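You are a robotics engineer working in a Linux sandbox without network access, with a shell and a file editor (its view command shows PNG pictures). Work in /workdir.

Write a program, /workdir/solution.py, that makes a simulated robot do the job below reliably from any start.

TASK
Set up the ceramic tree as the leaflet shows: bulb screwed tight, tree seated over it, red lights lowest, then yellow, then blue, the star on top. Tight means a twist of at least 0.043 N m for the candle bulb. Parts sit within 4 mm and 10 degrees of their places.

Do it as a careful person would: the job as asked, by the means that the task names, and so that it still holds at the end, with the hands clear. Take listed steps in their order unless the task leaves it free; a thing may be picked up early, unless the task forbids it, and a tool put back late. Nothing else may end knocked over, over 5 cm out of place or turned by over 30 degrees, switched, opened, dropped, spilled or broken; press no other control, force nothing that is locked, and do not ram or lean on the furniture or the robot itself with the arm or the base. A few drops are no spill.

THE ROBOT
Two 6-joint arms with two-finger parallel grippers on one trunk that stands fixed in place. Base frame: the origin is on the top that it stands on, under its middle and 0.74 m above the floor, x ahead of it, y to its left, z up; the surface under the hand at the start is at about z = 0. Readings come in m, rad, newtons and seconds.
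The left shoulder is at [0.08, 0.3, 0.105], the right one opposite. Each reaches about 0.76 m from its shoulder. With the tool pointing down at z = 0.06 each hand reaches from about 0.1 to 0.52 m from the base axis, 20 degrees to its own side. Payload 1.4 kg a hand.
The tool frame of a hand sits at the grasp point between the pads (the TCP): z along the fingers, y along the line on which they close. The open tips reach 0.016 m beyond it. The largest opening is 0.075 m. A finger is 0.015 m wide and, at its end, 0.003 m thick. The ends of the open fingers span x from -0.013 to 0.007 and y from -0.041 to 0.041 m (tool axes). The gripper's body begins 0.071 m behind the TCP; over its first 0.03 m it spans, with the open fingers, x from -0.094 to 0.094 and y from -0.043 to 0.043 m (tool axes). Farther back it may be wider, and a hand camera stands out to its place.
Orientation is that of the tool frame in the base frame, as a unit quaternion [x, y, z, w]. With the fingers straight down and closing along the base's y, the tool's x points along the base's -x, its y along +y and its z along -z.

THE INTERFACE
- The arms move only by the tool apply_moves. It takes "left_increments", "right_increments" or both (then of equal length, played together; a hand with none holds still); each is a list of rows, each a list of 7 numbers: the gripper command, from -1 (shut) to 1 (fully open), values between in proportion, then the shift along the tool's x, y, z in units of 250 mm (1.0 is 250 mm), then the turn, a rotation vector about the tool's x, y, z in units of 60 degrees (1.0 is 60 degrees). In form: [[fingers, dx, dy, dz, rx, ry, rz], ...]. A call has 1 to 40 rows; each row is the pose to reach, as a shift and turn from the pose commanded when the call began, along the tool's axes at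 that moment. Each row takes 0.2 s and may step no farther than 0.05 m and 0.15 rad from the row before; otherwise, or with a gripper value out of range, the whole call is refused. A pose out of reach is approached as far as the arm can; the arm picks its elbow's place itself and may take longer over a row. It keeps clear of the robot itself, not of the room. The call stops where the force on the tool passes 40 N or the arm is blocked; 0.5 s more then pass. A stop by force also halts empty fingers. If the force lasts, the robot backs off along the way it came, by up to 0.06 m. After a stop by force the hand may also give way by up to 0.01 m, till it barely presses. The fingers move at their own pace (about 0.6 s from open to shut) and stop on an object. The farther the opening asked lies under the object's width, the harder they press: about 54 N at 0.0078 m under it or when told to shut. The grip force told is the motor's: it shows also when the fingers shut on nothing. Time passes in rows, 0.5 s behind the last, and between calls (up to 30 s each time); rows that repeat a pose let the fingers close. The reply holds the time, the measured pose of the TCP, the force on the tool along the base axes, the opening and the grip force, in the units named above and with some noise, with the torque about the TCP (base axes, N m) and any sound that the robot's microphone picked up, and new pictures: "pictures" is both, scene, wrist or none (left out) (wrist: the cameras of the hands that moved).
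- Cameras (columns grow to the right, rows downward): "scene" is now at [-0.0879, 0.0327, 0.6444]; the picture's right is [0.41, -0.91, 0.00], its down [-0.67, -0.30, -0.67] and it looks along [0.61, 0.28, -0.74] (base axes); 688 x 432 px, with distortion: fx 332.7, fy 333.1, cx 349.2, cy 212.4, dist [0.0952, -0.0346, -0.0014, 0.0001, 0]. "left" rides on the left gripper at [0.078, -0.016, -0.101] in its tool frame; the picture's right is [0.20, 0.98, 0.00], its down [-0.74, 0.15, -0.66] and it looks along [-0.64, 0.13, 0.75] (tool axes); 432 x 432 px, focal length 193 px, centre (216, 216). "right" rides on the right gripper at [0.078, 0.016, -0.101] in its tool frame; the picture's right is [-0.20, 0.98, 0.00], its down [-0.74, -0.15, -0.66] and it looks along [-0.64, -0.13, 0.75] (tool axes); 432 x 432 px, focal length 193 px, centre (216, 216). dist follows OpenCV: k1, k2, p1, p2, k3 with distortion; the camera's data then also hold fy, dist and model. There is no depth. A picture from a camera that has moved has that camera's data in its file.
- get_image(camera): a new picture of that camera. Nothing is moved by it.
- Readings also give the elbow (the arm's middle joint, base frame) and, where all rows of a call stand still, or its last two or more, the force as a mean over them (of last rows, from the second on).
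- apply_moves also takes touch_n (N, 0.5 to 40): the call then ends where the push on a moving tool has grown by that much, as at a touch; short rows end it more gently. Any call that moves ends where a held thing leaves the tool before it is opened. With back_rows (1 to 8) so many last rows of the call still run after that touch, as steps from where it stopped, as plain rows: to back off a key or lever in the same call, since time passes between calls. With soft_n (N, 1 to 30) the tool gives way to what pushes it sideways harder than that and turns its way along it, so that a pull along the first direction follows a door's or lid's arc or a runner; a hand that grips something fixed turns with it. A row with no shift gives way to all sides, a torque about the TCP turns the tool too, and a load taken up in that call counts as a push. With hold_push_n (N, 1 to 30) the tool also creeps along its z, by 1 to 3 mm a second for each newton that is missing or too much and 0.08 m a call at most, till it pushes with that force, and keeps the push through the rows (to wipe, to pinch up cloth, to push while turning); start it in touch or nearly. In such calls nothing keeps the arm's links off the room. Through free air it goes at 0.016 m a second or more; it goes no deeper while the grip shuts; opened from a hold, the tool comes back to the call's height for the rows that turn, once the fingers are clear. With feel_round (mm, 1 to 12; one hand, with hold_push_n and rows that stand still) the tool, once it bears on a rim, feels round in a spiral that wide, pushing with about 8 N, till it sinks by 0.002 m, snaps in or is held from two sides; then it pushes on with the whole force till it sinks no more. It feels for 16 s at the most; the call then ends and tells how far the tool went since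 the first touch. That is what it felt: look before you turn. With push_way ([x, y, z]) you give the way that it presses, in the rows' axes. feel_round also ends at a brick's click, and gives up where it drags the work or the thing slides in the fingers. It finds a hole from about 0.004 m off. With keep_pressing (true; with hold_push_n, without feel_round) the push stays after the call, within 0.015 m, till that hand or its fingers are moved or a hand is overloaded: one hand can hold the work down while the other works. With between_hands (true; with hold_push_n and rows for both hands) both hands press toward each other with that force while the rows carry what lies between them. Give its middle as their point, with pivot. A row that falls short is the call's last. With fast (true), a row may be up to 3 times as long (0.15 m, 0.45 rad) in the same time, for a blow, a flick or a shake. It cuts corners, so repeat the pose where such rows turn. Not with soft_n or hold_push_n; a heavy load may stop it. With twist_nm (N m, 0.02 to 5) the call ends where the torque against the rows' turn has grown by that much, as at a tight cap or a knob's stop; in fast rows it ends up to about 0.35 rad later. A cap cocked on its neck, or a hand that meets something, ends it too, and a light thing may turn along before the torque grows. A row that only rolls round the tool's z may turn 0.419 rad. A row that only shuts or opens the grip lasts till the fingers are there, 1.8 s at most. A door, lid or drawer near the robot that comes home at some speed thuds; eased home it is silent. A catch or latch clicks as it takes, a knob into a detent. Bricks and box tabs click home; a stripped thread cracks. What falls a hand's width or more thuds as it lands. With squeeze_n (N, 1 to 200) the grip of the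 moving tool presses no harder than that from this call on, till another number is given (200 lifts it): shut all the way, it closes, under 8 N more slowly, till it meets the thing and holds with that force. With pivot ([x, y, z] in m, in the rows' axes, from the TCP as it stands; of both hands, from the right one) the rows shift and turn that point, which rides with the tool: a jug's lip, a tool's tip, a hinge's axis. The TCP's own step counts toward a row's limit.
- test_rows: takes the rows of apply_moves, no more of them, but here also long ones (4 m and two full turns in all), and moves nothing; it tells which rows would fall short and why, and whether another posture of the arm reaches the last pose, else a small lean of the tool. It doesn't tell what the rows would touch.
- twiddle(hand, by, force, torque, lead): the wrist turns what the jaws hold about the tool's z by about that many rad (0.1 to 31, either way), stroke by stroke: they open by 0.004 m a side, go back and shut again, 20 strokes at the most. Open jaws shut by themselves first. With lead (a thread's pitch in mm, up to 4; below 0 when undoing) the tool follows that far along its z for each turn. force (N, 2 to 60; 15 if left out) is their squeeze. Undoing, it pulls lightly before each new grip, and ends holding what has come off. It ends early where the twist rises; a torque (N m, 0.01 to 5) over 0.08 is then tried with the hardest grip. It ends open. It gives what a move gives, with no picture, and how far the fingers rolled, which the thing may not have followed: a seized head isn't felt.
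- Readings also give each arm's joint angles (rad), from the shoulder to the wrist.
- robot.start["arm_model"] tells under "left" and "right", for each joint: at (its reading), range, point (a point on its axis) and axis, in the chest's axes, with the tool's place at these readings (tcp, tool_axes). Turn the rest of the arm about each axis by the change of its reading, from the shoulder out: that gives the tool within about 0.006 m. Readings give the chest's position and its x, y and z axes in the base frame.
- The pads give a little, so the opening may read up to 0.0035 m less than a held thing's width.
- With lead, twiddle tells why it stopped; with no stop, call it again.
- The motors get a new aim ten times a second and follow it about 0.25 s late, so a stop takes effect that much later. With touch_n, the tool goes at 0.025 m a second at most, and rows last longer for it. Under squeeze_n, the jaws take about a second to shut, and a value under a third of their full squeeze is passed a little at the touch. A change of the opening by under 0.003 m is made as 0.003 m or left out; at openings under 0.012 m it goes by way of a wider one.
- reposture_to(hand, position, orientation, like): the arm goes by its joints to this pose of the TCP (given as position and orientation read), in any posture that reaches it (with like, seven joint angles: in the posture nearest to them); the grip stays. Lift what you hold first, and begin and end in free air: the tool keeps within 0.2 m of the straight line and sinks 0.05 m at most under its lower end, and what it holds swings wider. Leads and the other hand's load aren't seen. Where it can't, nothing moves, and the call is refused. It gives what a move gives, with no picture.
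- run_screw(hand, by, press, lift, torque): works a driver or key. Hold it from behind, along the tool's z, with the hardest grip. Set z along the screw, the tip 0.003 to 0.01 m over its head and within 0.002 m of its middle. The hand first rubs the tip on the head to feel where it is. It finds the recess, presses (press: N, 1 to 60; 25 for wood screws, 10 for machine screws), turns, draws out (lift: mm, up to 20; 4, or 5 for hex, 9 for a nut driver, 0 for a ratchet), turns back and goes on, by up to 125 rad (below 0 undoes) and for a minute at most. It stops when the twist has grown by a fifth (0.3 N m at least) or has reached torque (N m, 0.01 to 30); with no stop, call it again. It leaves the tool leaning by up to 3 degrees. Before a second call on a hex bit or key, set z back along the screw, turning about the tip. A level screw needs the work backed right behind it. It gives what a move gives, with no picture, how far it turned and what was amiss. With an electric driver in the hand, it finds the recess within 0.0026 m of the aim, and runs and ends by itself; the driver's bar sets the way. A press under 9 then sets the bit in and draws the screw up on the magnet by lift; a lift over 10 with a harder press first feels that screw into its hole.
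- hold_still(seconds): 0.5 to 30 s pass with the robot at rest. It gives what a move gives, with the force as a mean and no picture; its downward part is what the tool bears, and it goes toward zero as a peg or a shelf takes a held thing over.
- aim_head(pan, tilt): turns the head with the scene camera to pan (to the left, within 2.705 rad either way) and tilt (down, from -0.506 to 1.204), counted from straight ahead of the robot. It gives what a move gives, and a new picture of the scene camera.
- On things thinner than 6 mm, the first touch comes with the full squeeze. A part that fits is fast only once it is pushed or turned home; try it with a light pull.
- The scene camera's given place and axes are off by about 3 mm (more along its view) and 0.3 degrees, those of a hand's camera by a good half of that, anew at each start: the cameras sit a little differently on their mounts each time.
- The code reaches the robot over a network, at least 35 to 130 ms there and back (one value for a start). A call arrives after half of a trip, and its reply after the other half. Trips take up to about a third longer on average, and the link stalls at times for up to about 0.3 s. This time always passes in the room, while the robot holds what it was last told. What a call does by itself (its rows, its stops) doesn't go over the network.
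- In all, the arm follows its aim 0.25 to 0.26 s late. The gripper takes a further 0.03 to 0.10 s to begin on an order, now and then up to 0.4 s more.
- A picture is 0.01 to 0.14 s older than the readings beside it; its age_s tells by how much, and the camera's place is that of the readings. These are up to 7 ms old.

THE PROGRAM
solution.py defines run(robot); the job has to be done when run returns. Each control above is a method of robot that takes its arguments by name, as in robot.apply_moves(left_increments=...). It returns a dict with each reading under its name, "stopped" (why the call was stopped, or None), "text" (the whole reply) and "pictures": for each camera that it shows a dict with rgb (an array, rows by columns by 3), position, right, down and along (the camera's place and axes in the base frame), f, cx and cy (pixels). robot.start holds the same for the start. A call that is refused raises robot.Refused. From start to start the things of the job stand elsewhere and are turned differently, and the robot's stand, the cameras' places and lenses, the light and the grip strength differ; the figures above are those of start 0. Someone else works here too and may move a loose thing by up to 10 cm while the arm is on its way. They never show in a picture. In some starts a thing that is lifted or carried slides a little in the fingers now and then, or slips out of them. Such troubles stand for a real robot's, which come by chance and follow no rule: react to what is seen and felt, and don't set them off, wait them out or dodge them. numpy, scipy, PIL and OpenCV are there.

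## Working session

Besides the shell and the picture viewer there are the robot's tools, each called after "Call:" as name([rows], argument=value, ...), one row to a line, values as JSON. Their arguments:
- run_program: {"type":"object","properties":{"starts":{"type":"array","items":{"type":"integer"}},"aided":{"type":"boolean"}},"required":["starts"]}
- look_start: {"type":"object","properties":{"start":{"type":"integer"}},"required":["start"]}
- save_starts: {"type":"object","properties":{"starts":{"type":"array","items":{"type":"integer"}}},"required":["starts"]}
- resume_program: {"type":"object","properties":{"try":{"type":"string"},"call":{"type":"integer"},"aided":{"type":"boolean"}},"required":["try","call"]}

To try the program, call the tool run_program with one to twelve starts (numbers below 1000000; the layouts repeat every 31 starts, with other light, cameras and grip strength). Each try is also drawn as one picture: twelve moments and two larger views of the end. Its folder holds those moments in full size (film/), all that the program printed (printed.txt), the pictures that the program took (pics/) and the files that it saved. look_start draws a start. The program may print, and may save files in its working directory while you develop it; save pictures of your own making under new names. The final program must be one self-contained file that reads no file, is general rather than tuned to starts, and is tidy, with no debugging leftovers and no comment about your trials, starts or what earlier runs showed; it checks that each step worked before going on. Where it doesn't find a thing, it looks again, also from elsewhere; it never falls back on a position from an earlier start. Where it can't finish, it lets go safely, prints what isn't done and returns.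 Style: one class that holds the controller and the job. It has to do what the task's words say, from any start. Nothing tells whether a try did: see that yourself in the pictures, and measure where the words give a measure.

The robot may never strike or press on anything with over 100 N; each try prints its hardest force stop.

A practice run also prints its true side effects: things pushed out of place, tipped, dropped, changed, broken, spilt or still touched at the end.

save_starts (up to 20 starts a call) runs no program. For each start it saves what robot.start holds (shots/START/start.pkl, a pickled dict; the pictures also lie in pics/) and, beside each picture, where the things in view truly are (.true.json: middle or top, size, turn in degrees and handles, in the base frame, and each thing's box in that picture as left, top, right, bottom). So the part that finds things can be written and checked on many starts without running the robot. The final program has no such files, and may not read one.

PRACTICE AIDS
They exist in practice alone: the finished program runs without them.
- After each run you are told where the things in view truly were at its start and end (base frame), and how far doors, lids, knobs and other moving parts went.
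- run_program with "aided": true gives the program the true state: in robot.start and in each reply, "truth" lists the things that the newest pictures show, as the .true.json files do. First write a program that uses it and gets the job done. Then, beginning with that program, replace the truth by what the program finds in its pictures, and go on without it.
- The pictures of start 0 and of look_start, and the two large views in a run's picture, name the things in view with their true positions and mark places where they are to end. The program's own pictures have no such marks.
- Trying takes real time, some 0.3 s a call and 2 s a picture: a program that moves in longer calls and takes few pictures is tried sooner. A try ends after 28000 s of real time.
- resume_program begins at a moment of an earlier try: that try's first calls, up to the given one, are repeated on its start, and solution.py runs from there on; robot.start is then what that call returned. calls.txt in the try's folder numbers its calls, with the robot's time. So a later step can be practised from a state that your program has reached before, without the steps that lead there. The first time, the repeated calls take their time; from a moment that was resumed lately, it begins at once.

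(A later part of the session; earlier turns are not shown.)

```bash
cd /workdir && ls && wc -l src/* && cat build.py && cat src/g_job.py
```

```text
build.py
dev
ed.py
my
pics
runs
shots
solution.py
src
start0
  214 src/a_geom.py
   59 src/b_mesh.py
  176 src/c_shapes.py
  251 src/d_vision.py
  279 src/e_belief.py
  231 src/f_motion.py
  452 src/g_job.py
 1662 total
#!/usr/bin/env python3
# build.py final | build.py dev [script] [run call]
import sys,glob,pickle,zlib,base64
parts=[open(f).read() for f in sorted(glob.glob('/workdir/src/*.py'))]
src=''
for p in parts:
    p=p.strip('\n')
    src+=('' if not src else '\n\n' if p.startswith('    ') else '\n\n\n')+p
src+='\n'
open('/workdir/my/final.py','w').write(src)
if sys.argv[1]=='dev':
    script=sys.argv[2] if len(sys.argv)>2 else 's.work()'
    state,first='',0
    if len(sys.argv)>3:
        first=int(sys.argv[4]); state=base64.b64encode(zlib.compress(pickle.load(open(f'/workdir/runs/{sys.argv[3]}/log.pkl','rb'))['snaps'][first])).decode()
    src+=open('/workdir/dev/wrap.py').read()+f'SCRIPT={script!r}\nFIRST={first}\nSTATE={state!r}\n'
if sys.argv[1]!='lib': open('/workdir/solution.py','w').write(src)
    # ------------------------------------------------------------ the steps

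    def room(self, points, name):
        """How far the foot or the tree would stay from all else, standing at these points."""
        gaps = distances(points * [1, 1, 0], self.obstacles([name, *self.riders(name)]))
        radius = 0.068 if name == 'foot' else 0.08
        return np.minimum(gaps, TABLE_LEFT + 0.02 - points[..., 1]) - radius

    def fetch_foot(self):
        """Slides the foot by its socket to where the hand can work all round it."""
        start = self.spot('foot')
        spots = start + np.mgrid[-20:6, -10:31, :1].reshape(3, -1).T * 0.01
        spots = spots[self.room(spots, 'foot') > 0.02]
        costs = [abs(reach_of(p) - 0.47) + 0.1 * level_distance(p, start) for p in spots]
        least = min(self.room(start, 'foot') - 2 * MM, 0.008)
        routes = ([(start + goal) / 2 + bend * np.cross(unit(goal - start + 1e-9), UP), goal]
                  for goal in spots[np.argsort(costs)] for bend in (0, 0.02, -0.02, 0.04, 0.06))
        route = next((route for route in routes if self.room(
            np.linspace([start, route[0]], route, 10), 'foot').min() > least), None)
        if route and reach_of(route[-1]) < reach_of(start) - 0.015:
            rating, grasp = self.choose(around(start + 0.058 * UP, (48, 42, 36, 30)), 0.045,
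                                        ['foot'])
            if rating < 0:
                raise RuntimeError('the hand cannot get at the foot')
            self.close_in('foot', grasp, 0.045)
            self.shut('foot')
            self.drag('foot', route)
        if reach_of(self.spot('foot')) > 0.56:
            raise RuntimeError('the foot is still too far away')

    def fetch_tree(self):
        """Slides the tree by one of its upper cups to where its neck is within reach."""
        for _ in range(4):
            start = self.spot('tree')
            if reach_of(start) < 0.695:
                return
            options, least = [], min(self.room(start, 'tree') - 2 * MM, 0.005)
            balls, obstacles = hand_balls(0.03), self.obstacles(['tree'])
            for cup, turn, pitch, slant in itertools.product(
                    CUPS[BLUE], (-20, -10, 0, 10, 20), (20, 14, 8, 2, -4), (0, -25, 25, -50)):
                out = self.place('tree')[:3, :3] @ unit(cup[:3, 3] * [1, 1, 0])
                azimuth = outward(start) + turn * DEG
                askew = abs(wrap(bearing(-out) - azimuth))
                short = (7 + 4 * askew) * MM * heading(azimuth)
                grasp = aim(start + 0.046 * out + 0.105 * UP - short, azimuth, pitch * DEG)
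                if askew > 50 * DEG or self.rate(grasp, balls, obstacles) < 0:
                    continue
                back = -heading(outward(start) + slant * DEG)
                for shift in np.arange(0.02, 0.2, 0.02)[:, None] * back:
                    rating = self.rate(shifted(grasp, shift), balls, obstacles)
                    if rating < 3 or self.room(start + shift, 'tree') < least:
                        break
                    options.append((max(reach_of(start + shift), 0.68) / MM + 20 * askew - pitch / 2
                                    + 0.2 * abs(turn + slant), grasp, start + shift))
                    if reach_of(start + shift) < 0.68:
                        break
            if not options:
                break
            _, grasp, goal = min(options, key=lambda option: option[0])
            self.close_in('tree', grasp, 0.03)
            self.shut('cup')
            self.drag('tree', [goal])
        raise RuntimeError('the tree is still too far away')

    def pick(self, name, grasp):
        """Draws a part out of the hole in which it stands."""
        host = self.parent[name]
        self.close_in(host, grasp, OPENING[KIND[name]])
        self.shut(name, 15 if name == 'bulb' else 45)
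        self.loosen(name, self.in_grip(name, spread(0.2, 0.4, 0.2, 1.5, 0.5, 1.5)))
        self.glance(host, name)
        self.attach(name, 'tool')
        self.loosen(name, self.in_grip(name, spread(0.2, 0.2, 0.2, 1, 0.7, 1)))
        self.glide(shifted(self.place('tool'), 0.02 * UP), 0.003)
        self.glide(shifted(self.place('tool'), 0.04 * UP))
        self.check_grip(name)
        self.glance(host, name)

    def holding(self, name, like, point):
        """The tool's pose, much like the given one, that holds a thing upright at a point."""
        T = upright(like @ self.local[name])
        return pose(T[:3, :3], point) @ inv(self.local[name])

    def plan_holding(self, name, host, seat, turns=range(-85, 86, 5)):
        """The best way to hold the part in the hand into a seat: its rating and the tool's pose."""
        point = (self.place(host) @ seat)[:3, 3]
        poses = [self.holding(name, T, point) for T in around(point, [50], turns=turns)]
        return self.choose(poses, GRIP_WIDTH[KIND[name]] + 7 * MM)

    def insert(self, name, host, seat, like):
        """Lowers the held part into a hole of its host, until its tip is well inside.

        It aims a little short, as the wrist gives way forward but hardly backward.
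        """
        along = heading(bearing(like[:3, 2]))

        def mouth(nudge):
            return (self.place(host) @ seat)[:3, 3] + (CUP_DEPTH * UP + nudge * along) * MM

        def goal(height, nudge):
            return self.holding(name, like, mouth(nudge) + height * MM * UP)

        def sunk():
            return (mouth(0) - self.spot(name))[2] / MM

        def look():
            self.check_grip(name)
            self.loosen(name, self.in_grip(name, spread(0.1, 0.05, 0.1, 0.2, 0.3, 0.2)))
            self.look(host, name)

        def hover(height, nudge, tolerance):
            for _ in range(3):
                self.settle(goal(height, nudge), 0.7 * tolerance * MM)
                look()
                if level_distance(self.spot(name), mouth(nudge)) < tolerance * MM:
                    return

        self.travel(self.joints_for(goal(24, 0)), host)
        hover(14, -1, 3)
        for nudge in (-0.8, -2.3, 0.7, -3.8, 2.2, 4):
            hover(3, nudge, 0.8)
            self.free_bias = self.bias
            for depth, enough in ((5.5, 3), (10.5, 6)):
                self.glide(goal(-depth, nudge), 2 * MM, free=False)
                if sunk() < enough:
                    self.press(-2 * UP)
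                if sunk() < 3:
                    break
            look()
            if sunk() > 5.5 and level_distance(self.spot(name), mouth(0)) < 6 * MM:
                return
            self.glide(shifted(self.place('tool'), (sunk() + 6) * MM * UP), 3 * MM)
        raise RuntimeError(f'the {name} does not go in')

    def plan_screwing(self):
        """The pitch at which the hand swings farthest about the bulb, and that swing's ends."""
        point = self.spot('foot') + 0.076 * UP
        return max(((pitch, *self.span(point, pitch * DEG, 0.036, ['foot', 'bulb']))
                    for pitch in (58, 54, 50, 46)),
                   key=lambda plan: (plan[2] - plan[1]) / DEG + 3 * plan[0])

    def set_bulb(self):
        """Takes the bulb from the board and sets it into the socket."""
        if self.parent['bulb'] != 'tool':
            self.fetch_foot()
            self.fetch_tree()
            grasps = around(self.spot('bulb') + 0.032 * UP, self.plan_screwing()[:1])
            self.pick('bulb', self.choose(grasps, OPENING[GLASS], ['bulb'])[1])
        seat = shifted(BULB_SEAT, 3.5 * MM * UP)
        self.insert('bulb', 'foot', seat, self.plan_holding('bulb', 'foot', seat)[1])
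        self.assume('bulb', 'foot', shifted(BULB_SEAT, BULB_THREAD * UP), IN_HOLE)

    def screw_bulb(self):
        """Swings the hand round the bulb, stroke by stroke, until it is down and resists."""
        pitch, low, high = self.plan_screwing()

        def grasp(azimuth, push=0.0):
            return aim(self.spot('bulb') + (0.032 - push) * UP, azimuth, pitch * DEG)

        def down():
            return self.local['bulb'][2, 3] < BULB_SEAT[2, 3] + 1.2 * MM

        def tight():
            return down() and len(twists) > 2 and np.mean(twists[-3:]) > TIGHT_READING

        twists, squeeze = [], 15
        if self.opening:
            self.close_in('foot', grasp(high), 0.036, (0.035, 0))
        for _ in range(20):
            if self.opening:
                self.settle(grasp(high), MM)
                self.shut('bulb', squeeze)
            for azimuth in np.linspace(bearing(self.place('tool')[:3, 2]), low, 5)[1:]:
                self.glide(grasp(azimuth, 2 * MM), free=False)
                twists.append(self.reply['left_torque'][2])
                if tight():
                    break
            self.let_go(0.036)
            self.loosen('foot', spread(1, 1, 0, 0, 0, 12 if max(twists) > TIGHT_READING else 2))
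            self.loosen('bulb', spread(0, 0, 1, 0, 0, 0))
            self.settle(grasp(high), 2 * MM)
            self.look('foot', 'bulb')
            if tight():
                self.seats['bulb'] = BULB_SEAT
                self.back_off(0.06)
                self.glance('foot')
                return
            if down():
                squeeze = min(squeeze + 3, 27)
        raise RuntimeError('the bulb does not get tight')

    def grip_tree(self):
        """Grips the tree by its neck, so that it can be carried to the foot, and bears it."""
        self.fetch_tree()
        start, end = self.spot('tree'), self.spot('foot')
        turn = wrap(yaw_of(self.place('foot')) - yaw_of(self.place('tree')), 90 * DEG)
        balls, obstacles = hand_balls(0.045), self.obstacles(['tree'])
        options = []
        for pitch, side in itertools.product((20, 15, 10), range(-30, 31, 5)):
            azimuth = outward(start) + side * DEG
            poses = [aim(start + (end - start) * part + (0.174 + height) * UP,
                         azimuth + turn * part, pitch * DEG)
                     for part, height in ((0, 0), (0.3, 0.11), (1, 0.11))]
            rating = min(self.rate(T, balls, obstacles, 0.02) for T in poses)
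            options.append((rating + 0.2 * pitch - 0.05 * abs(side), poses[0]))
        self.close_in('tree', max(options, key=lambda option: option[0])[1], 0.045)
        self.shut('tree')
        self.attach('tree', 'tool')
        self.load = TREE_WEIGHT * UP
        self.follow([self.q] * 8, free=False)
        self.loosen('play', spread(2, 1, 2, 0.5, 0.5, 0.5))

    def seat_tree(self):
        """Lowers the tree over the bulb, and turns it to and fro till it sinks onto the foot."""
        if self.parent['tree'] != 'tool':
            self.grip_tree()
        start = self.spot('tree') * [1, 1, 0]
        turn = wrap(yaw_of(self.place('foot')) - yaw_of(self.place('tree')), 90 * DEG)

        def goal(part, height, wiggle=0):
            tree, foot = self.place('tree'), self.place('foot')
            yaw = yaw_of(foot) - turn * (1 - part)
            yaw = yaw_of(tree) + wrap(yaw - yaw_of(tree), 90 * DEG) + wiggle * DEG
            point = start + (foot[:3, 3] - start) * part + height * UP
            return pose(rz(yaw), point) @ inv(self.local['tree'])

        def look():
            self.check_grip('tree')
            self.loosen('tree', self.in_grip('tree', spread(0.5, 0.2, 0.5, 0.5, 2, 0.5)))
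            self.glance('tree')
            view = self.picture('scene')
            if self.see(view, 'foot') is False:
                self.seek(view, 'foot')
            self.see(view, 'tree')

        def seated():
            return self.spot('tree')[2] < TREE_SEAT[2, 3] + 3.5 * MM

        stages = [(1, 0.05), (1, 0.045)]
        if level_distance(start, self.spot('foot')) > 0.012 or self.spot('tree')[2] > 0.07:
            stages[:0] = (0.3, 0.11), (0.65, 0.11), (1, 0.11), (1, 0.105), (1, 0.07)
        if self.spot('tree')[2] < 0.02:
            stages[:0] = (0, 0.02), (0.1, 0.06)
        self.load = TREE_WEIGHT * UP
        for part, height in stages:
            self.settle(goal(part, height), (1 if part == 1 else 4) * MM)
            look()
        self.glide(goal(1, 0.022), 3 * MM, free=False)
        self.load = np.zeros(3)
        for wiggle in (0, 5, -5, 10, -10, 18, -18, 30, -30, 0):
            self.glide(goal(1, 0.022, wiggle), 3 * MM, free=False)
            look()
            if seated():
                break
        self.let_go(0.05)
        self.attach('tree', None)
        self.loosen('tree', spread(2, 2, 3, 1, 1, 2))
        self.loosen('foot', spread(2, 2, 0, 0, 0, 2))
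        self.back_off()
        self.look('tree')
        self.travel(PARKED)
        for camera in ('scene', 'left'):
            self.glance('tree', 'foot', camera=camera)
        if not seated() or level_distance(self.spot('tree'), self.spot('foot')) > 6 * MM:
            raise RuntimeError('the tree does not sit on its foot')
        self.seats['tree'], self.home = TREE_SEAT, self.spot('tree')
        self.assume('foot', 'tree', inv(TREE_SEAT), IN_HOLE)

    def turn_tree(self, angle):
        """Turns the tree, with its foot, on the table by one swing of the hand about its neck."""
        neck = self.spot('tree') + 0.176 * UP
        first, last = self.span(neck, 25 * DEG, 0.045, ['tree'])[::1 if angle > 0 else -1]
        self.close_in('tree', aim(neck, first, 25 * DEG), 0.045, (0.035, 0))
        self.shut('tree')
        start, neck = yaw_of(self.place('tree')), self.spot('tool')
        homeward = (self.home - self.spot('tree')).clip(-6 * MM, 6 * MM) * [1, 1, 0]
        for azimuth in np.linspace(first, last, 5)[1:]:
            neck = neck + homeward / 4
            self.glide(aim(neck, azimuth, 25 * DEG))
            self.local['tree'] = self.local['tree'] @ pose(rz(0.15 * (last - first)))
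            self.loosen('tree', spread(3, 3, 0.3, 0.5, 0.5, 6))
            self.look('tree')
            if abs(wrap(yaw_of(self.place('tree')) - start)) > abs(angle) - 8 * DEG:
                break
        self.let_go(0.045)
        self.back_off()
        self.stand('tree')

    def free_cups(self, colour):
        return [cup for cup in CUPS[colour]
                if not any(np.array_equal(cup, seat) for seat in self.seats.values())]

    def plan_light(self, colour):
        """The light and grasp that leave the hand most room, also at a cup, and their rating."""
        waiting = [name for name in PARTS[colour] if name not in self.seats]
        waiting = [name for name in waiting if self.parent[name] == 'tree'] or waiting
        cups = [(self.place('tree') @ cup)[:3, 3] + 0.029 * UP for cup in self.free_cups(colour)]
        plans = []
        for pitch in (54, 50, 46, 42):
            limit = max(self.choose(around(cup, [pitch], 2 * MM), 0.018)[0] for cup in cups)
            for name in waiting:
                grasps = around(self.spot(name) + 0.028 * UP, [pitch], 2 * MM)
                rating, grasp = self.choose(grasps, OPENING[colour], [name])
                if self.parent[name] == 'tree':
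                    limit = rating
                plans.append((min(rating, limit) + 0.01 * rating, name, grasp))
        return max(plans, key=lambda plan: plan[0])

    def pick_light(self, colour):
        """Turns the tree until an empty cup is within reach, and takes a light for it."""
        for _ in range(6):
            rating, name, grasp = self.plan_light(colour)
            if rating > min(self.setbacks, 2):
                self.pick(name, grasp)
                return
            tree = self.place('tree')
            angles = np.array([wrap(bearing(-tree[:3, :3] @ cup[:3, 3]) - outward(tree[:3, 3]))
                               for cup in self.free_cups(colour)])
            limit = (55 if colour == RED else 80) * DEG
            if np.abs(angles).max() < limit + 10 * DEG:
                limit = 0
            self.turn_tree(min((-side * ((side * angles % (2 * math.pi)).max() - limit)
                                for side in (-1, 1)), key=abs))
        raise RuntimeError('no empty cup comes within reach')

    def set_light(self, colour):
        """Sets one more light of this colour into its ring of cups."""
        if not self.riders('tool'):
            self.pick_light(colour)
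        name = self.riders('tool')[0]
        rating, like, cup = max(((*self.plan_holding(name, 'tree', cup), cup)
                                 for cup in self.free_cups(colour)), key=lambda plan: plan[0])
        self.set_part(name, cup, rating, like)

    def set_part(self, name, seat, rating, like):
        """Sets the held part into the tree, or back into the board if its grip won't do."""
        if rating < -2:
            self.put_back(name)
            raise RuntimeError(f'the {name} needs a new grip')
        self.insert(name, 'tree', seat, like)
        self.leave(name, 'tree', seat)
        self.seats[name] = seat

    def put_back(self, name):
        self.insert(name, 'board', HOLES[name], self.plan_holding(name, 'board', HOLES[name])[1])
        self.leave(name, 'board', HOLES[name])

    def leave(self, name, host, seat):
        """Lets a part drop home in its hole, and sees that it has."""
        yaw = yaw_of(inv(self.place(host)) @ self.place(name))
        self.let_go(max(GRIP_WIDTH[KIND[name]] + 7 * MM, 0.018))
        self.assume(name, host, seat @ pose(rz(yaw)), spread(0.4, 0.4, 2, 2.5, 2.5, 4))
        self.back_off(0.05 if name == 'star' else 0.035)
        if not all(self.glance(host, name)):
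            self.back_off(0.035)
            self.look(host, name)
        if self.local[name][2, 3] > seat[2, 3] + 3 * MM:
            raise RuntimeError(f'the {name} has not dropped home')

    def set_star(self):
        """Takes the star by its faces and sets it on top, in line with two yellow lights."""
        top = self.spot('tree') + 0.213 * UP
        line = wrap(yaw_of(self.place('tree')) - outward(top), math.pi / 2) / DEG
        if self.parent['star'] != 'tool':
            middle = self.spot('star') + 0.036 * UP
            face = wrap(yaw_of(self.place('star')) - outward(middle), math.pi) / DEG
            plans = []
            for pitch, askew in itertools.product((42, 38, 34, 30), range(-30, 31, 10)):
                one, grasp = self.choose(around(middle, [pitch], turns=[face + askew]),
                                         OPENING[ORANGE], ['star'])
                two, _ = self.choose(around(top, [pitch], turns=[line]), 0.02, ['star'])
                plans.append((min(one, two) - 0.1 * abs(askew), grasp))
            self.pick('star', max(plans, key=lambda plan: plan[0])[1])
        plan = self.plan_holding('star', 'tree', STAR_SEAT, [line - 90, line, line + 90])
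        self.set_part('star', STAR_SEAT, *plan)

    # ------------------------------------------------------------ the whole job

    def undone(self):
        return [name for name in ORDER if name not in self.seats]

    def advance(self):
        """Does the next step of the job."""
        name = self.undone()[0]
        lost = [part for part in HOLES if part not in self.parent]
        if lost:
            raise RuntimeError(f'the {lost[0]} is lost')
        if name == 'bulb':
            if self.parent[name] != 'foot':
                self.set_bulb()
            self.screw_bulb()
        elif name == 'tree':
            self.seat_tree()
        elif name == 'star':
            self.set_star()
        else:
            self.set_light(KIND[name])

    def recover(self):
        """Frees the hand after a setback and finds out anew where things are."""
        for name in self.riders('tool'):
            if self.opening or self.reply['left_grip_width'] < 3 * MM:
                del self.parent[name]
            elif name == 'tree':
                return
            else:
                self.glide(shifted(self.place('tool'), 0.015 * UP), 0.003)
        if not self.opening and not self.riders('tool'):
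            self.let_go(self.reply['left_grip_width'] + 0.012)
        self.load, self.bias = np.zeros(3), np.zeros(6)
        self.back_off()
        self.seek(self.picture('scene'), 'tree')
        self.survey()
        if self.setbacks % 2 == 0:
            for name in self.riders('tool'):
                self.put_back(name)

    def wind_up(self):
        """Puts down what is still in the hand and takes the arm out of the way."""
        for name in self.riders('tool'):
            if name in HOLES:
                with contextlib.suppress(RuntimeError):
                    self.put_back(name)
        for name in self.riders('tool'):
            with contextlib.suppress(RuntimeError):
                self.lower(self.spot(name)[2])
        with contextlib.suppress(RuntimeError):
            if not self.opening:
                self.let_go(self.reply['left_grip_width'] + 0.02)
                self.back_off()
            self.travel(PARKED)

    def work(self):
        """Goes through the job, trying a step again after a setback."""
        prepare = self.survey
        while self.undone() and self.setbacks < MOST_SETBACKS:
            try:
                if prepare:
                    prepare()
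                self.advance()
                prepare, self.setbacks = None, 0
            except RuntimeError as setback:
                print(f'Setback: {setback}.')
                prepare = self.recover
                self.setbacks += 1
        self.wind_up()
        print(f"Not done: {', '.join(self.undone())}." if self.undone() else 'The tree is set up.')

def run(robot):
    job = TreeJob(robot)
    job.find_camera()
    job.work()
```

```bash
cd /workdir && cat src/e_belief.py src/f_motion.py
```

```text
# ---------------------------------------------------------------- the job

PARTS = {GLASS: ['bulb'], ORANGE: ['star'],
         **{colour: [f'{word} light {i}' for i in (1, 2, 3, 4)]
            for colour, word in ((RED, 'red'), (YELLOW, 'yellow'), (BLUE, 'blue'))}}
ORDER = ['bulb', 'tree', *PARTS[RED], *PARTS[YELLOW], *PARTS[BLUE], 'star']
HOLES = {name: pose(p=np.array([*hole, 4 if colour == GLASS else 6]) * MM)
         for colour, names in PARTS.items() for name, hole in zip(names, BOARD_HOLES[colour])}
KIND = {'leaflet': 'leaflet', 'board': 'board', 'foot': 'foot', 'tree': 'tree',
        **{name: colour for colour, names in PARTS.items() for name in names}}
MARKS = {'leaflet': [(96, -73, 41, 28, GREEN), (-107, -76, 36, 17, GREEN), (46, 13, 190, 15, GREEN),
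                     (-57, -37, 103, 20, GREEN), (146, 10, 185, 18, GREEN),
                     *[(x, -85, 20, 24, WHITE) for x in (-185, 0, 185)]],
         'board': [(x, y, 27, 6, colour) for colour in CUPS for x, y in BOARD_HOLES[colour]]
         + [(80, -30, 32, 11, WHITE), (80, 35, 42, 10, ORANGE)],
         'foot': [(0, 0, 20, 60, WHITE)] * 2 + [(0, 0, 48, 10, DARK)],
         'tree': [(0, 0, z, r, GREEN) for z, r in ((20, 55), (70, 42), (115, 28), (170, 12))]}
# How much of its outline has to show for a thing to count as seen, and as seen beyond doubt.
LEAST_SHARE = {'leaflet': 0.28, 'board': 0.34, 'foot': 0.48, 'tree': 0.4, GLASS: 0.42, ORANGE: 0.34,
               **dict.fromkeys(CUPS, 0.34)}
SURE_SHARE = 0.53

# The chain of frames from the table to the hand's camera, and how far each may be off.
ARM = {'base': spread(6, 6, 6, 1.2, 1.2, 0.7), 0: spread(0.5, 0.5, 0.5, 0.5, 0.5, 0.7),
       1: spread(1, 1, 1, 0.3, 0.7, 0.3), 2: spread(1, 1, 1, 0.3, 0.7, 0.3),
       3: spread(1, 1, 1, 0.3, 2.5, 0.3), 4: spread(0.7, 0.7, 0.7, 0.3, 0.3, 2),
       5: spread(0.7, 0.7, 0.7, 0.5, 0.5, 2), 'play': spread(0.8, 0.8, 0.8, 0.25, 0.25, 0.25),
       'tool': spread(0, 0, 0, 0, 0, 0), 'left': spread(1.5, 1.5, 1.7, 0.2, 0.2, 0.2)}
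SLOT = {name: slice(6 * i, 6 * i + 6) for i, name in enumerate([*ARM, 'scene', *KIND])}
ON_TABLE = spread(10, 10, 0.3, 0.2, 0.2, 6)
PUSHED = spread(40, 40, 0, 0, 0, 12)
IN_HOLE = spread(0.2, 0.2, 0.3, 0.5, 0.5, 2)
SLID = spread(4, 1, 4, 4, 12, 4)

PARKED = solve(aim((0.27, 0.28, 0.2), -35 * DEG, 65 * DEG))
TABLE_LEFT = 0.28
TREE_WEIGHT = 4.5
MOST_SETBACKS = 6
# Twice the twist that is asked for, on top of what the joints' friction shows in the reading.
TIGHT_READING = 2 * 0.043 + 0.045
GRIP_WIDTH = {'foot': 0.021, 'tree': 0.022, 'cup': 0.015, GLASS: 0.021, ORANGE: 0.007,
              **dict.fromkeys(CUPS, 0.0115)}
OPENING = {GLASS: 0.038, ORANGE: 0.04, **dict.fromkeys(CUPS, 0.024)}


class TreeJob:
    """The controller of the left arm and the job that it does."""

    def __init__(self, robot):
        self.robot = robot
        self.read(robot.start)
        self.command = self.q
        self.bias = self.free_bias = np.zeros(6)
        self.load = np.zeros(3)
        self.opening = FULL_OPENING
        self.parent = {**dict(zip(ARM, [None, *ARM])), 'scene': None}
        self.local = {name: np.eye(4) for name in SLOT}
        self.doubt = np.zeros((6 * len(SLOT), 6 * len(SLOT)))
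        for name, doubt in {**ARM, 'scene': spread(3, 3, 5, 0.3, 0.3, 0.3)}.items():
            self.loosen(name, doubt)
        self.head = np.eye(4)
        self.seats, self.home = {}, None
        self.setbacks, self.chance = 0, np.random.default_rng(0)

    # ------------------------------------------------------------ where things are

    def read(self, reply):
        """Takes in a reply, refining its rounded joint angles by the TCP's position."""
        q = np.delete(reply['left_joint angles'], 2)
        J, miss = jacobian(q), reply['left_position'] - forward(q)[:3, 3]
        self.q = q + J.T @ np.linalg.solve(J @ J.T + 0.05 * np.eye(3), miss)
        self.reply = reply

    def call(self, control, **arguments):
        try:
            self.read(getattr(self.robot, control)(**arguments))
        except self.robot.Refused as refusal:
            raise RuntimeError(f'the robot refuses: {refusal}') from refusal

    def chain(self, name, q=None):
        """The pose of each frame on the way from the table to the named one."""
        steps = {'scene': self.head}
        names = [name]
        while self.parent[names[0]] is not None:
            names.insert(0, self.parent[names[0]])
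        if names[0] == 'base':
            steps = dict(zip([*range(6), 'tool'], link_steps(self.q if q is None else q)))
        moves = [steps[n] @ self.local[n] if n in steps else self.local[n] for n in names]
        return dict(zip(names, itertools.accumulate(moves, np.matmul)))

    def place(self, name, q=None):
        return self.chain(name, q)[name]

    def spot(self, name):
        return self.place(name)[:3, 3]

    def things(self):
        return [name for name in KIND if name in self.parent]

    def riders(self, host):
        return [name for name in self.things() if self.parent[name] == host]

    def slopes(self, name, reference):
        """How the errors of all frames show in the pose of one frame as seen from another."""
        slopes, back = np.zeros((6, len(self.doubt))), inv(self.place(name))
        for end, sign in ((name, 1), (reference, -1)):
            for link, T in ({} if end is None else self.chain(end)).items():
                slopes[:, SLOT[link]] += sign * adjoint(back @ T)
        return slopes

    def loosen(self, name, doubt):
        self.doubt[SLOT[name], SLOT[name]] += doubt

    def in_grip(self, name, doubt):
        """A doubt given about the TCP in the tool's axes, as a doubt of the gripped thing."""
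        carry = adjoint(inv(self.place(name)) @ self.place('tool'))
        return carry @ doubt @ carry.T

    def assume(self, name, host, T, doubt):
        """Takes a thing to be at a pose on its host, whatever was known of it."""
        self.parent[name], self.local[name] = host, T
        self.doubt[SLOT[name]] = self.doubt[:, SLOT[name]] = 0
        self.loosen(name, doubt)

    def attach(self, name, host):
        """From now on the thing moves with this host."""
        change = np.eye(len(self.doubt))
        change[SLOT[name]] = self.slopes(name, host)
        self.doubt = change @ self.doubt @ change.T
        T = self.place(name)
        self.parent[name], self.local[name] = host, T if host is None else inv(self.place(host)) @ T

    def renew_play(self, share):
        """The play in the arm's joints takes a new value as they move."""
        kept = 1 - share
        self.local['play'] = twist(between(np.eye(4), self.local['play']) * kept)
        self.doubt[SLOT['play']] *= kept
        self.doubt[:, SLOT['play']] *= kept
        self.loosen('play', ARM['play'] * (1 - kept ** 2))

    def picture(self, camera):
        if camera not in self.reply['pictures']:
            self.drive([], pictures='scene' if camera == 'scene' else 'wrist')
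        view = make_view(self.reply['pictures'].pop(camera))
        view.camera = camera
        if camera == 'scene':
            self.head = view.told
        self.renew_play(0.04)
        return view

    def mesh(self, names, frame):
        back = inv(self.place(frame))
        return joined([placed(MESHES[KIND[name]], back @ self.place(name)) for name in names])

    def cover(self, view, hidden):
        """The depth in the picture of the robot and of all things but the given ones."""
        back = inv(self.place(view.camera))
        tool = back @ self.place('tool')
        meshes = [placed(hand_mesh(self.reply['left_grip_width']), tool)]
        if view.camera == 'scene':
            meshes.append(placed(arm_mesh(self.q), tool @ inv(forward(self.q))))
        meshes += [self.mesh([name], view.camera) for name in self.things() if name not in hidden]
        return cv2.erode(render(view, joined(meshes))[0], np.ones((5, 5))) + 4 * MM

    def sight(self, view, name, slack=0):
        """Fits a thing, with the parts on it, to a picture; None if too little of it is in sight.

        slack adds to the doubt about the thing's place.
        """
        own = [name] + [part for part in self.riders(name) if part in HOLES]
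        expected = inv(self.place(view.camera)) @ self.place(name)
        slopes = self.slopes(name, view.camera)
        doubt = slopes @ self.doubt @ slopes.T + slack + fit_error(view, expected, name in HOLES)
        found = match(view, self.mesh(own, name), expected, doubt, self.cover(view, own))
        if found is None or found.count < (20 if name in HOLES else 60):
            return None
        found.name, found.slack, found.slopes, found.prior = name, slack, slopes, doubt
        found.change = between(expected, found.pose)
        found.good = found.share > LEAST_SHARE[KIND[name]] and found.surprise < 6
        return found

    def believe(self, found):
        """The Kalman filter's update with a fit."""
        self.loosen(found.name, found.slack)
        gain = self.doubt @ found.slopes.T @ np.linalg.inv(found.prior)
        for name, slot in SLOT.items():
            self.local[name] = self.local[name] @ twist(gain[slot] @ found.change)
        self.doubt -= gain @ (found.prior - found.doubt) @ gain.T
        self.doubt = (self.doubt + self.doubt.T) / 2

    def see(self, view, name):
        """Looks for a thing where it should be, then around there.

        Gives True if it is found, False if it is missing and None if its place is out of sight.
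        """
        found = self.sight(view, name)
        if found is None:
            return None
        strained = not found.good or found.surprise > 4
        if (strained or found.share < SURE_SHARE) and self.parent[name] in (None, 'tool'):
            slack = self.in_grip(name, SLID) if self.parent[name] else PUSHED
            wider = self.sight(view, name, slack)
            if wider and wider.good and wider.share > found.share + (-0.05 if strained else 0.08):
                found = wider
        if found.good:
            self.believe(found)
        return bool(found.good)

    def glance(self, *names, camera='left'):
        """Takes a picture and learns what it shows of these things."""
        view = self.picture(camera)
        return [self.see(view, name) for name in names]

    def look(self, *names):
        """Takes a picture with the hand's camera, in which these things have to show."""
        for name, seen in zip(names, self.glance(*names)):
            if not seen:
                raise RuntimeError(f'the {name} is not seen where it should be')

    def find_camera(self):
        """Learns how the hand's camera sits from the open fingers in its picture."""
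        view = self.picture('left')
        fingers = finger_mesh(self.reply['left_grip_width'])
        tool = inv(view.told) @ forward(self.q)
        found = fit(view, fingers, tool, ARM['left'], reaches=(8, 4, 2, 2))
        carry = adjoint(found.pose)
        self.assume('left', 'tool', inv(found.pose),
                    carry @ (found.doubt + spread(0.3, 0.2, 0.4, 0, 0, 0)) @ carry.T)

    def footing(self, name):
        """The pose, over its place on the table, of a thing that stands there."""
        return TREE_SEAT if name == 'tree' and name in self.seats else np.eye(4)

    def seek(self, view, name):
        """Searches the whole picture for a thing on the table; True if it is found."""
        known = self.sight(view, name) if name in self.parent else None
        if known and known.good and known.share > SURE_SHARE:
            return self.see(view, name)
        yaws, doubt = np.arange(0, 360, 4) * DEG, ON_TABLE
        if name in ('foot', 'tree'):
            yaws, doubt = [yaw_of(self.local[name])], ON_TABLE + spread(0, 0, 0, 0, 0, 40)
        before = self.parent.copy(), self.local.copy(), self.doubt.copy()
        if name not in self.parent and name == 'board':
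            for part, hole in HOLES.items():
                self.assume(part, 'board', hole, IN_HOLE)
        fits, footing = [], self.footing(name)
        for T in search(view, inv(footing) @ self.place(view.camera), MARKS[name], yaws, 4):
            self.assume(name, None, footing @ T, doubt)
            found = self.sight(view, name)
            if found and found.good and found.share > LEAST_SHARE[name] + 0.1:
                fits.append((found, footing @ T))
        if not fits:
            self.parent, self.local, self.doubt = before
            return bool(known and self.see(view, name))
        found, self.local[name] = max(fits, key=lambda pair: pair[0].share)
        self.believe(found)
        return True

    def survey(self):
        """Parks the arm and finds the board, the foot and the tree with both cameras."""
        self.travel(PARKED)
        names = wanted = [n for n in ('board', 'foot', 'tree') if self.parent.get(n) is None]
        for pan, tilt in ((0.1, 0.8), (-0.15, 0.7), (0.3, 0.9)):
            self.call('aim_head', pan=pan, tilt=tilt)
            view = self.picture('scene')
            self.seek(view, 'leaflet')
            wanted = [name for name in wanted if not self.seek(view, name)]
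            if not wanted:
                break
        view = self.picture('left')
        for name in names:
            if name not in wanted:
                found = self.sight(view, name)
                if found and found.good:
                    self.believe(found)
        wanted = [name for name in wanted if not self.seek(view, name)]
        if wanted:
            raise RuntimeError(f'the {wanted[0]} is not found')

    # ------------------------------------------------------------ moving the arm

    def joints_for(self, T, margin=0.0):
        """The readings at which the tool truly has this pose; None if it is out of reach."""
        q = self.q
        for _ in range(3):
            q = solve(T @ inv(self.place('tool', q)) @ forward(q), -0.05)
            if q is None:
                return None
        return q if joint_room(q) >= margin else None

    def drive(self, commands, **options):
        """Sends joint commands to the arm as rows."""
        corners = np.clip([self.command, *commands], *JOINT_RANGE.T)
        commands = joint_path(corners, 0.03) + [corners[-1]]
        for first in range(0, len(commands), 40):
            start, batch = forward(self.command), commands[first:first + 40]
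            rows = [np.r_[2 * self.opening / FULL_OPENING - 1,
                          between(start, forward(q)) / ROW_UNITS].tolist() for q in batch]
            self.call('apply_moves', left_increments=rows, **options)
            self.command = batch[-1]
            if self.reply['stopped']:
                self.command, self.bias = self.q, np.zeros(6)
                raise RuntimeError(f"the arm stopped: {self.reply['stopped']}")

    def follow(self, path, free=True):
        """Leads the joints along a path, commanding beyond it by what the soft joints give.

        In free air, part of what is missing at the end is added to the commands that follow.
        Gives the distance by which the tool misses the path's end.
        """
        self.renew_play(1 - math.exp(-np.abs(np.diff([self.q, *path], axis=0)).sum() / 0.8))
        J = jacobian(path[-1])
        lead = self.bias + self.load @ J / JOINT_STIFFNESS
        self.drive(path + np.linspace(self.command - self.q, lead, len(path) + 1)[1:])
        missing = path[-1] - self.q
        distance = np.linalg.norm(J @ missing)
        if free:
            self.bias = (self.bias + 0.6 * missing / max(1, distance / 0.01)).clip(-0.12, 0.12)
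        return distance

    def glide(self, T, pace=0.01, free=True):
        """Moves the tool along a straight line."""
        here = self.place('tool')
        change = between(here, T)
        count = 4 + int(max(np.linalg.norm(change[:3]), 0.15 * np.linalg.norm(change[3:])) / pace)
        path = [self.joints_for(here @ twist(change * (i + 1) / count)) for i in range(count)]
        if path[-1] is None:
            raise RuntimeError('a pose is out of reach')
        self.follow([q for q in path if q is not None], free)

    def press(self, force):
        """Leans on what the tool touches with a light force."""
        self.load = self.load + force
        self.follow([self.q] * 4, free=False)
        self.load = self.load - force

    def lower(self, distance):
        """Lowers the tool by up to a distance, until what it holds comes to rest."""
        start = self.place('tool')
        for depth in np.linspace(0, distance, 2 + int(abs(distance) / 0.01)):
            self.glide(shifted(start, -depth * UP), free=False)
            if self.spot('tool')[2] > start[2, 3] - depth + 0.012:
                return

    def miss(self, T):
        return np.linalg.norm((self.spot('tool') - T[:3, 3]) * [1, 1, 0.5])

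    def settle(self, T, tolerance):
        """Glides to a pose until the tool is there or something holds it back."""
        for count in range(7):
            self.glide(T)
            if self.miss(T) < tolerance or count and self.miss(T) > 8 * MM:
                return

    def obstacles(self, ignored=()):
        """The pillars of the things that stand about, and the leaflet's pose."""
        stack = [moved(self.place(name), np.array(PILLARS[KIND[name]]) * MM) for name in self.things()
                 if name not in ('leaflet', *ignored, *self.riders('tool'))]
        leaflet = self.place('leaflet') if 'leaflet' in self.parent else pose(p=-UP)
        return np.vstack([np.zeros((0, 4)), *stack]), leaflet

    def balls(self):
        """Balls that fill the hand and the part in it."""
        held = [moved(self.local[name], np.array([(0, 0, 3, 3), (0, 0, 16, 7)]) * MM)
                for name in self.riders('tool')]
        return np.vstack([hand_balls(max(self.reply['left_grip_width'], self.opening)), *held])

    def route_to(self, goal):
        """The shortest of some raised paths to the joint angles that keeps clear of the things."""
        if goal is None:
            raise RuntimeError('a pose is out of reach')
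        balls, obstacles = self.balls(), self.obstacles()
        lifts = [np.array([0, -shoulder, elbow, 0, 0, 0]) for shoulder, elbow
                 in ((0, 0), (0.1, 0), (0.25, 0.25), (0.3, 0.1), (0.55, 0.35), (0.65, 0.15))]
        best = -1, None
        for one, two in sorted(itertools.product(lifts, lifts), key=lambda v: -v[0][1] - v[1][1]):
            corners = np.clip([self.q, self.q + one, goal + two, goal], *JOINT_RANGE.T)
            corners = corners[[True, one.any(), two.any(), True]]
            tools = [self.place('tool', q) for q in [self.q, *joint_path(corners, 5 * MM)]]
            gaps = np.array([clearance(moved(T, balls), obstacles) for T in tools])
            points = np.array(tools)[:, :3, 3]
            wanted = np.minimum(*(gaps[i] + 0.2 * np.linalg.norm(points - points[i], axis=1)
                                  for i in (0, -1))).clip(None, 0.025)
            best = max(best, ((gaps - wanted).min(), corners), key=lambda option: option[0])
            if best[0] > -2 * MM:
                break
        path = joint_path(best[1], 0.025)
        return joint_path([self.q, path[0]], 0.01) + path[1:]

    def travel(self, goal, toward=None):
        """Moves through free air to the joint angles.

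        The tree is tall enough to be hit if it has been moved, so the last stretch toward it goes
        in short legs, with a look if the hand is pushed aside or the tree stands without its foot.
        """
        path = self.route_to(goal)
        if toward != 'tree':
            self.follow(path)
            return
        place, first = self.spot('tree'), max(len(path) - 4, 1)
        for end in range(first, len(path) + 1):
            pushed = self.follow(path[:end] if end == first else [path[end - 1]] * 2) > 8 * MM
            if pushed or end == first or 'tree' not in self.seats:
                if False in self.glance('tree') or level_distance(self.spot('tree'), place) > 0.012:
                    self.follow(path[:end][:-4:-1])
                    raise RuntimeError('the tree has moved')

    def rate(self, T, balls, obstacles, hover=0.05):
        """How well the hand gets to a pose, as a clearance in mm; below 0 it doesn't."""
        rating = 8
        for U in (T, withdrawn(T, hover)):
            q = self.joints_for(U)
            if q is None:
                return -99
            rating = min(rating, clearance(moved(U, balls), obstacles) / MM + 1,
                         (joint_room(q) - 0.06) * 60)
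        return rating

    def choose(self, poses, opening, ignored=()):
        """The one of some tool poses that leaves the hand most room: its rating and the pose.

        Steep and straight poses are preferred; after setbacks, other good ones get their turn.
        """
        balls = np.vstack([hand_balls(opening), hand_balls(opening / 2)])
        obstacles, options = self.obstacles(ignored), []
        for T in poses:
            rating = self.rate(T, balls, obstacles)
            turn = abs(wrap(bearing(T[:3, 2]) - outward(T[:3, 3])))
            change = (rating > 3) * self.setbacks * self.chance.random()
            options.append((rating - 1.2 * turn - 7 * T[2, 2] + 2 * change, rating, T))
        return max(options, key=lambda option: option[0])[1:]

    def span(self, point, pitch, opening, ignored):
        """The lowest and highest azimuth between which the hand can swing about a point."""
        balls, obstacles = hand_balls(opening), self.obstacles(ignored)

        def free(azimuth):
            return self.rate(aim(point, azimuth, pitch), balls, obstacles, 0.035) > 2

        return [[outward(point), *itertools.takewhile(
            free, outward(point) + side * np.arange(0, 61, 5) * DEG)][-1] for side in (-1, 1)]

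    def close_in(self, name, grasp, opening, stops=(0.05, 0.02, 0)):
        """Brings the open hand to a grasp, which moves with the thing as the pictures show it."""
        self.opening = opening
        start = self.spot(name)
        grasp = inv(self.place(name)) @ grasp
        self.travel(self.joints_for(withdrawn(self.place(name) @ grasp, stops[0])), name)
        for distance in stops:
            tolerance = 0.8 * MM + distance / 12
            for _ in range(3):
                self.settle(withdrawn(self.place(name) @ grasp, distance), tolerance)
                self.look(name)
                if level_distance(self.spot(name), start) > 0.025:
                    raise RuntimeError(f'the {name} has moved')
                if self.miss(withdrawn(self.place(name) @ grasp, distance)) < 2 * tolerance:
                    break

    def shut(self, name, squeeze=200):
        """Shuts the fingers and checks that they stop at the thing's width."""
        self.opening, self.free_bias = 0, self.bias
        self.drive([self.command] * 3, squeeze_n=squeeze)
        self.check_grip(name)

    def check_grip(self, name):
        if abs(self.reply['left_grip_width'] - GRIP_WIDTH[KIND.get(name, name)]) > 3.5 * MM:
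            raise RuntimeError(f'the {name} is not in the grip')

    def let_go(self, opening):
        """Takes all push out of the arm, then opens the fingers."""
        self.load, self.bias = np.zeros(3), self.free_bias
        self.follow([self.q] * 3, free=False)
        self.opening = opening
        self.drive([self.command] * 3)

    def back_off(self, distance=0.05):
        for part in (1, 0.7, 0.4):
            T = withdrawn(self.place('tool'), distance * part)
            if self.joints_for(T) is not None:
                return self.glide(T, 0.006)

    def drag(self, name, route):
        """Slides the gripped thing over the table along a route."""
        grip = self.place('tool')
        offset, turn = grip[:3, 3] - self.spot(name), -outward(grip[:3, 3])
        for goal in route:
            for _ in range(10):
                way = (goal - self.spot(name)) * [1, 1, 0]
                if np.linalg.norm(way) < 7 * MM:
                    break
                before = self.spot('tool')
                point = before + unit(way) * min(np.linalg.norm(way), 0.04)
                point[2] = offset[2]
                self.load = 1.5 * unit(way) + UP
                self.glide(pose(rz(turn + outward(point)) @ grip[:3, :3], point), 0.005)
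                shift = (self.spot('tool') - before) * [1, 1, 0]
                self.local[name] = shifted(self.local[name], shift)
                self.loosen(name, spread(4, 4, 0.3, 0.5, 0.5, 6))
                self.look(name)
        self.let_go(self.reply['left_grip_width'] + 0.02)
        self.back_off()
        self.stand(name)

    def stand(self, name):
        """Looks at a thing that has been let go and stands on the table."""
        T = self.place(name)
        T = pose(rz(yaw_of(T)), T[:3, 3] * [1, 1, 0])
        self.assume(name, None, T @ self.footing(name), ON_TABLE)
        self.look(name)
```

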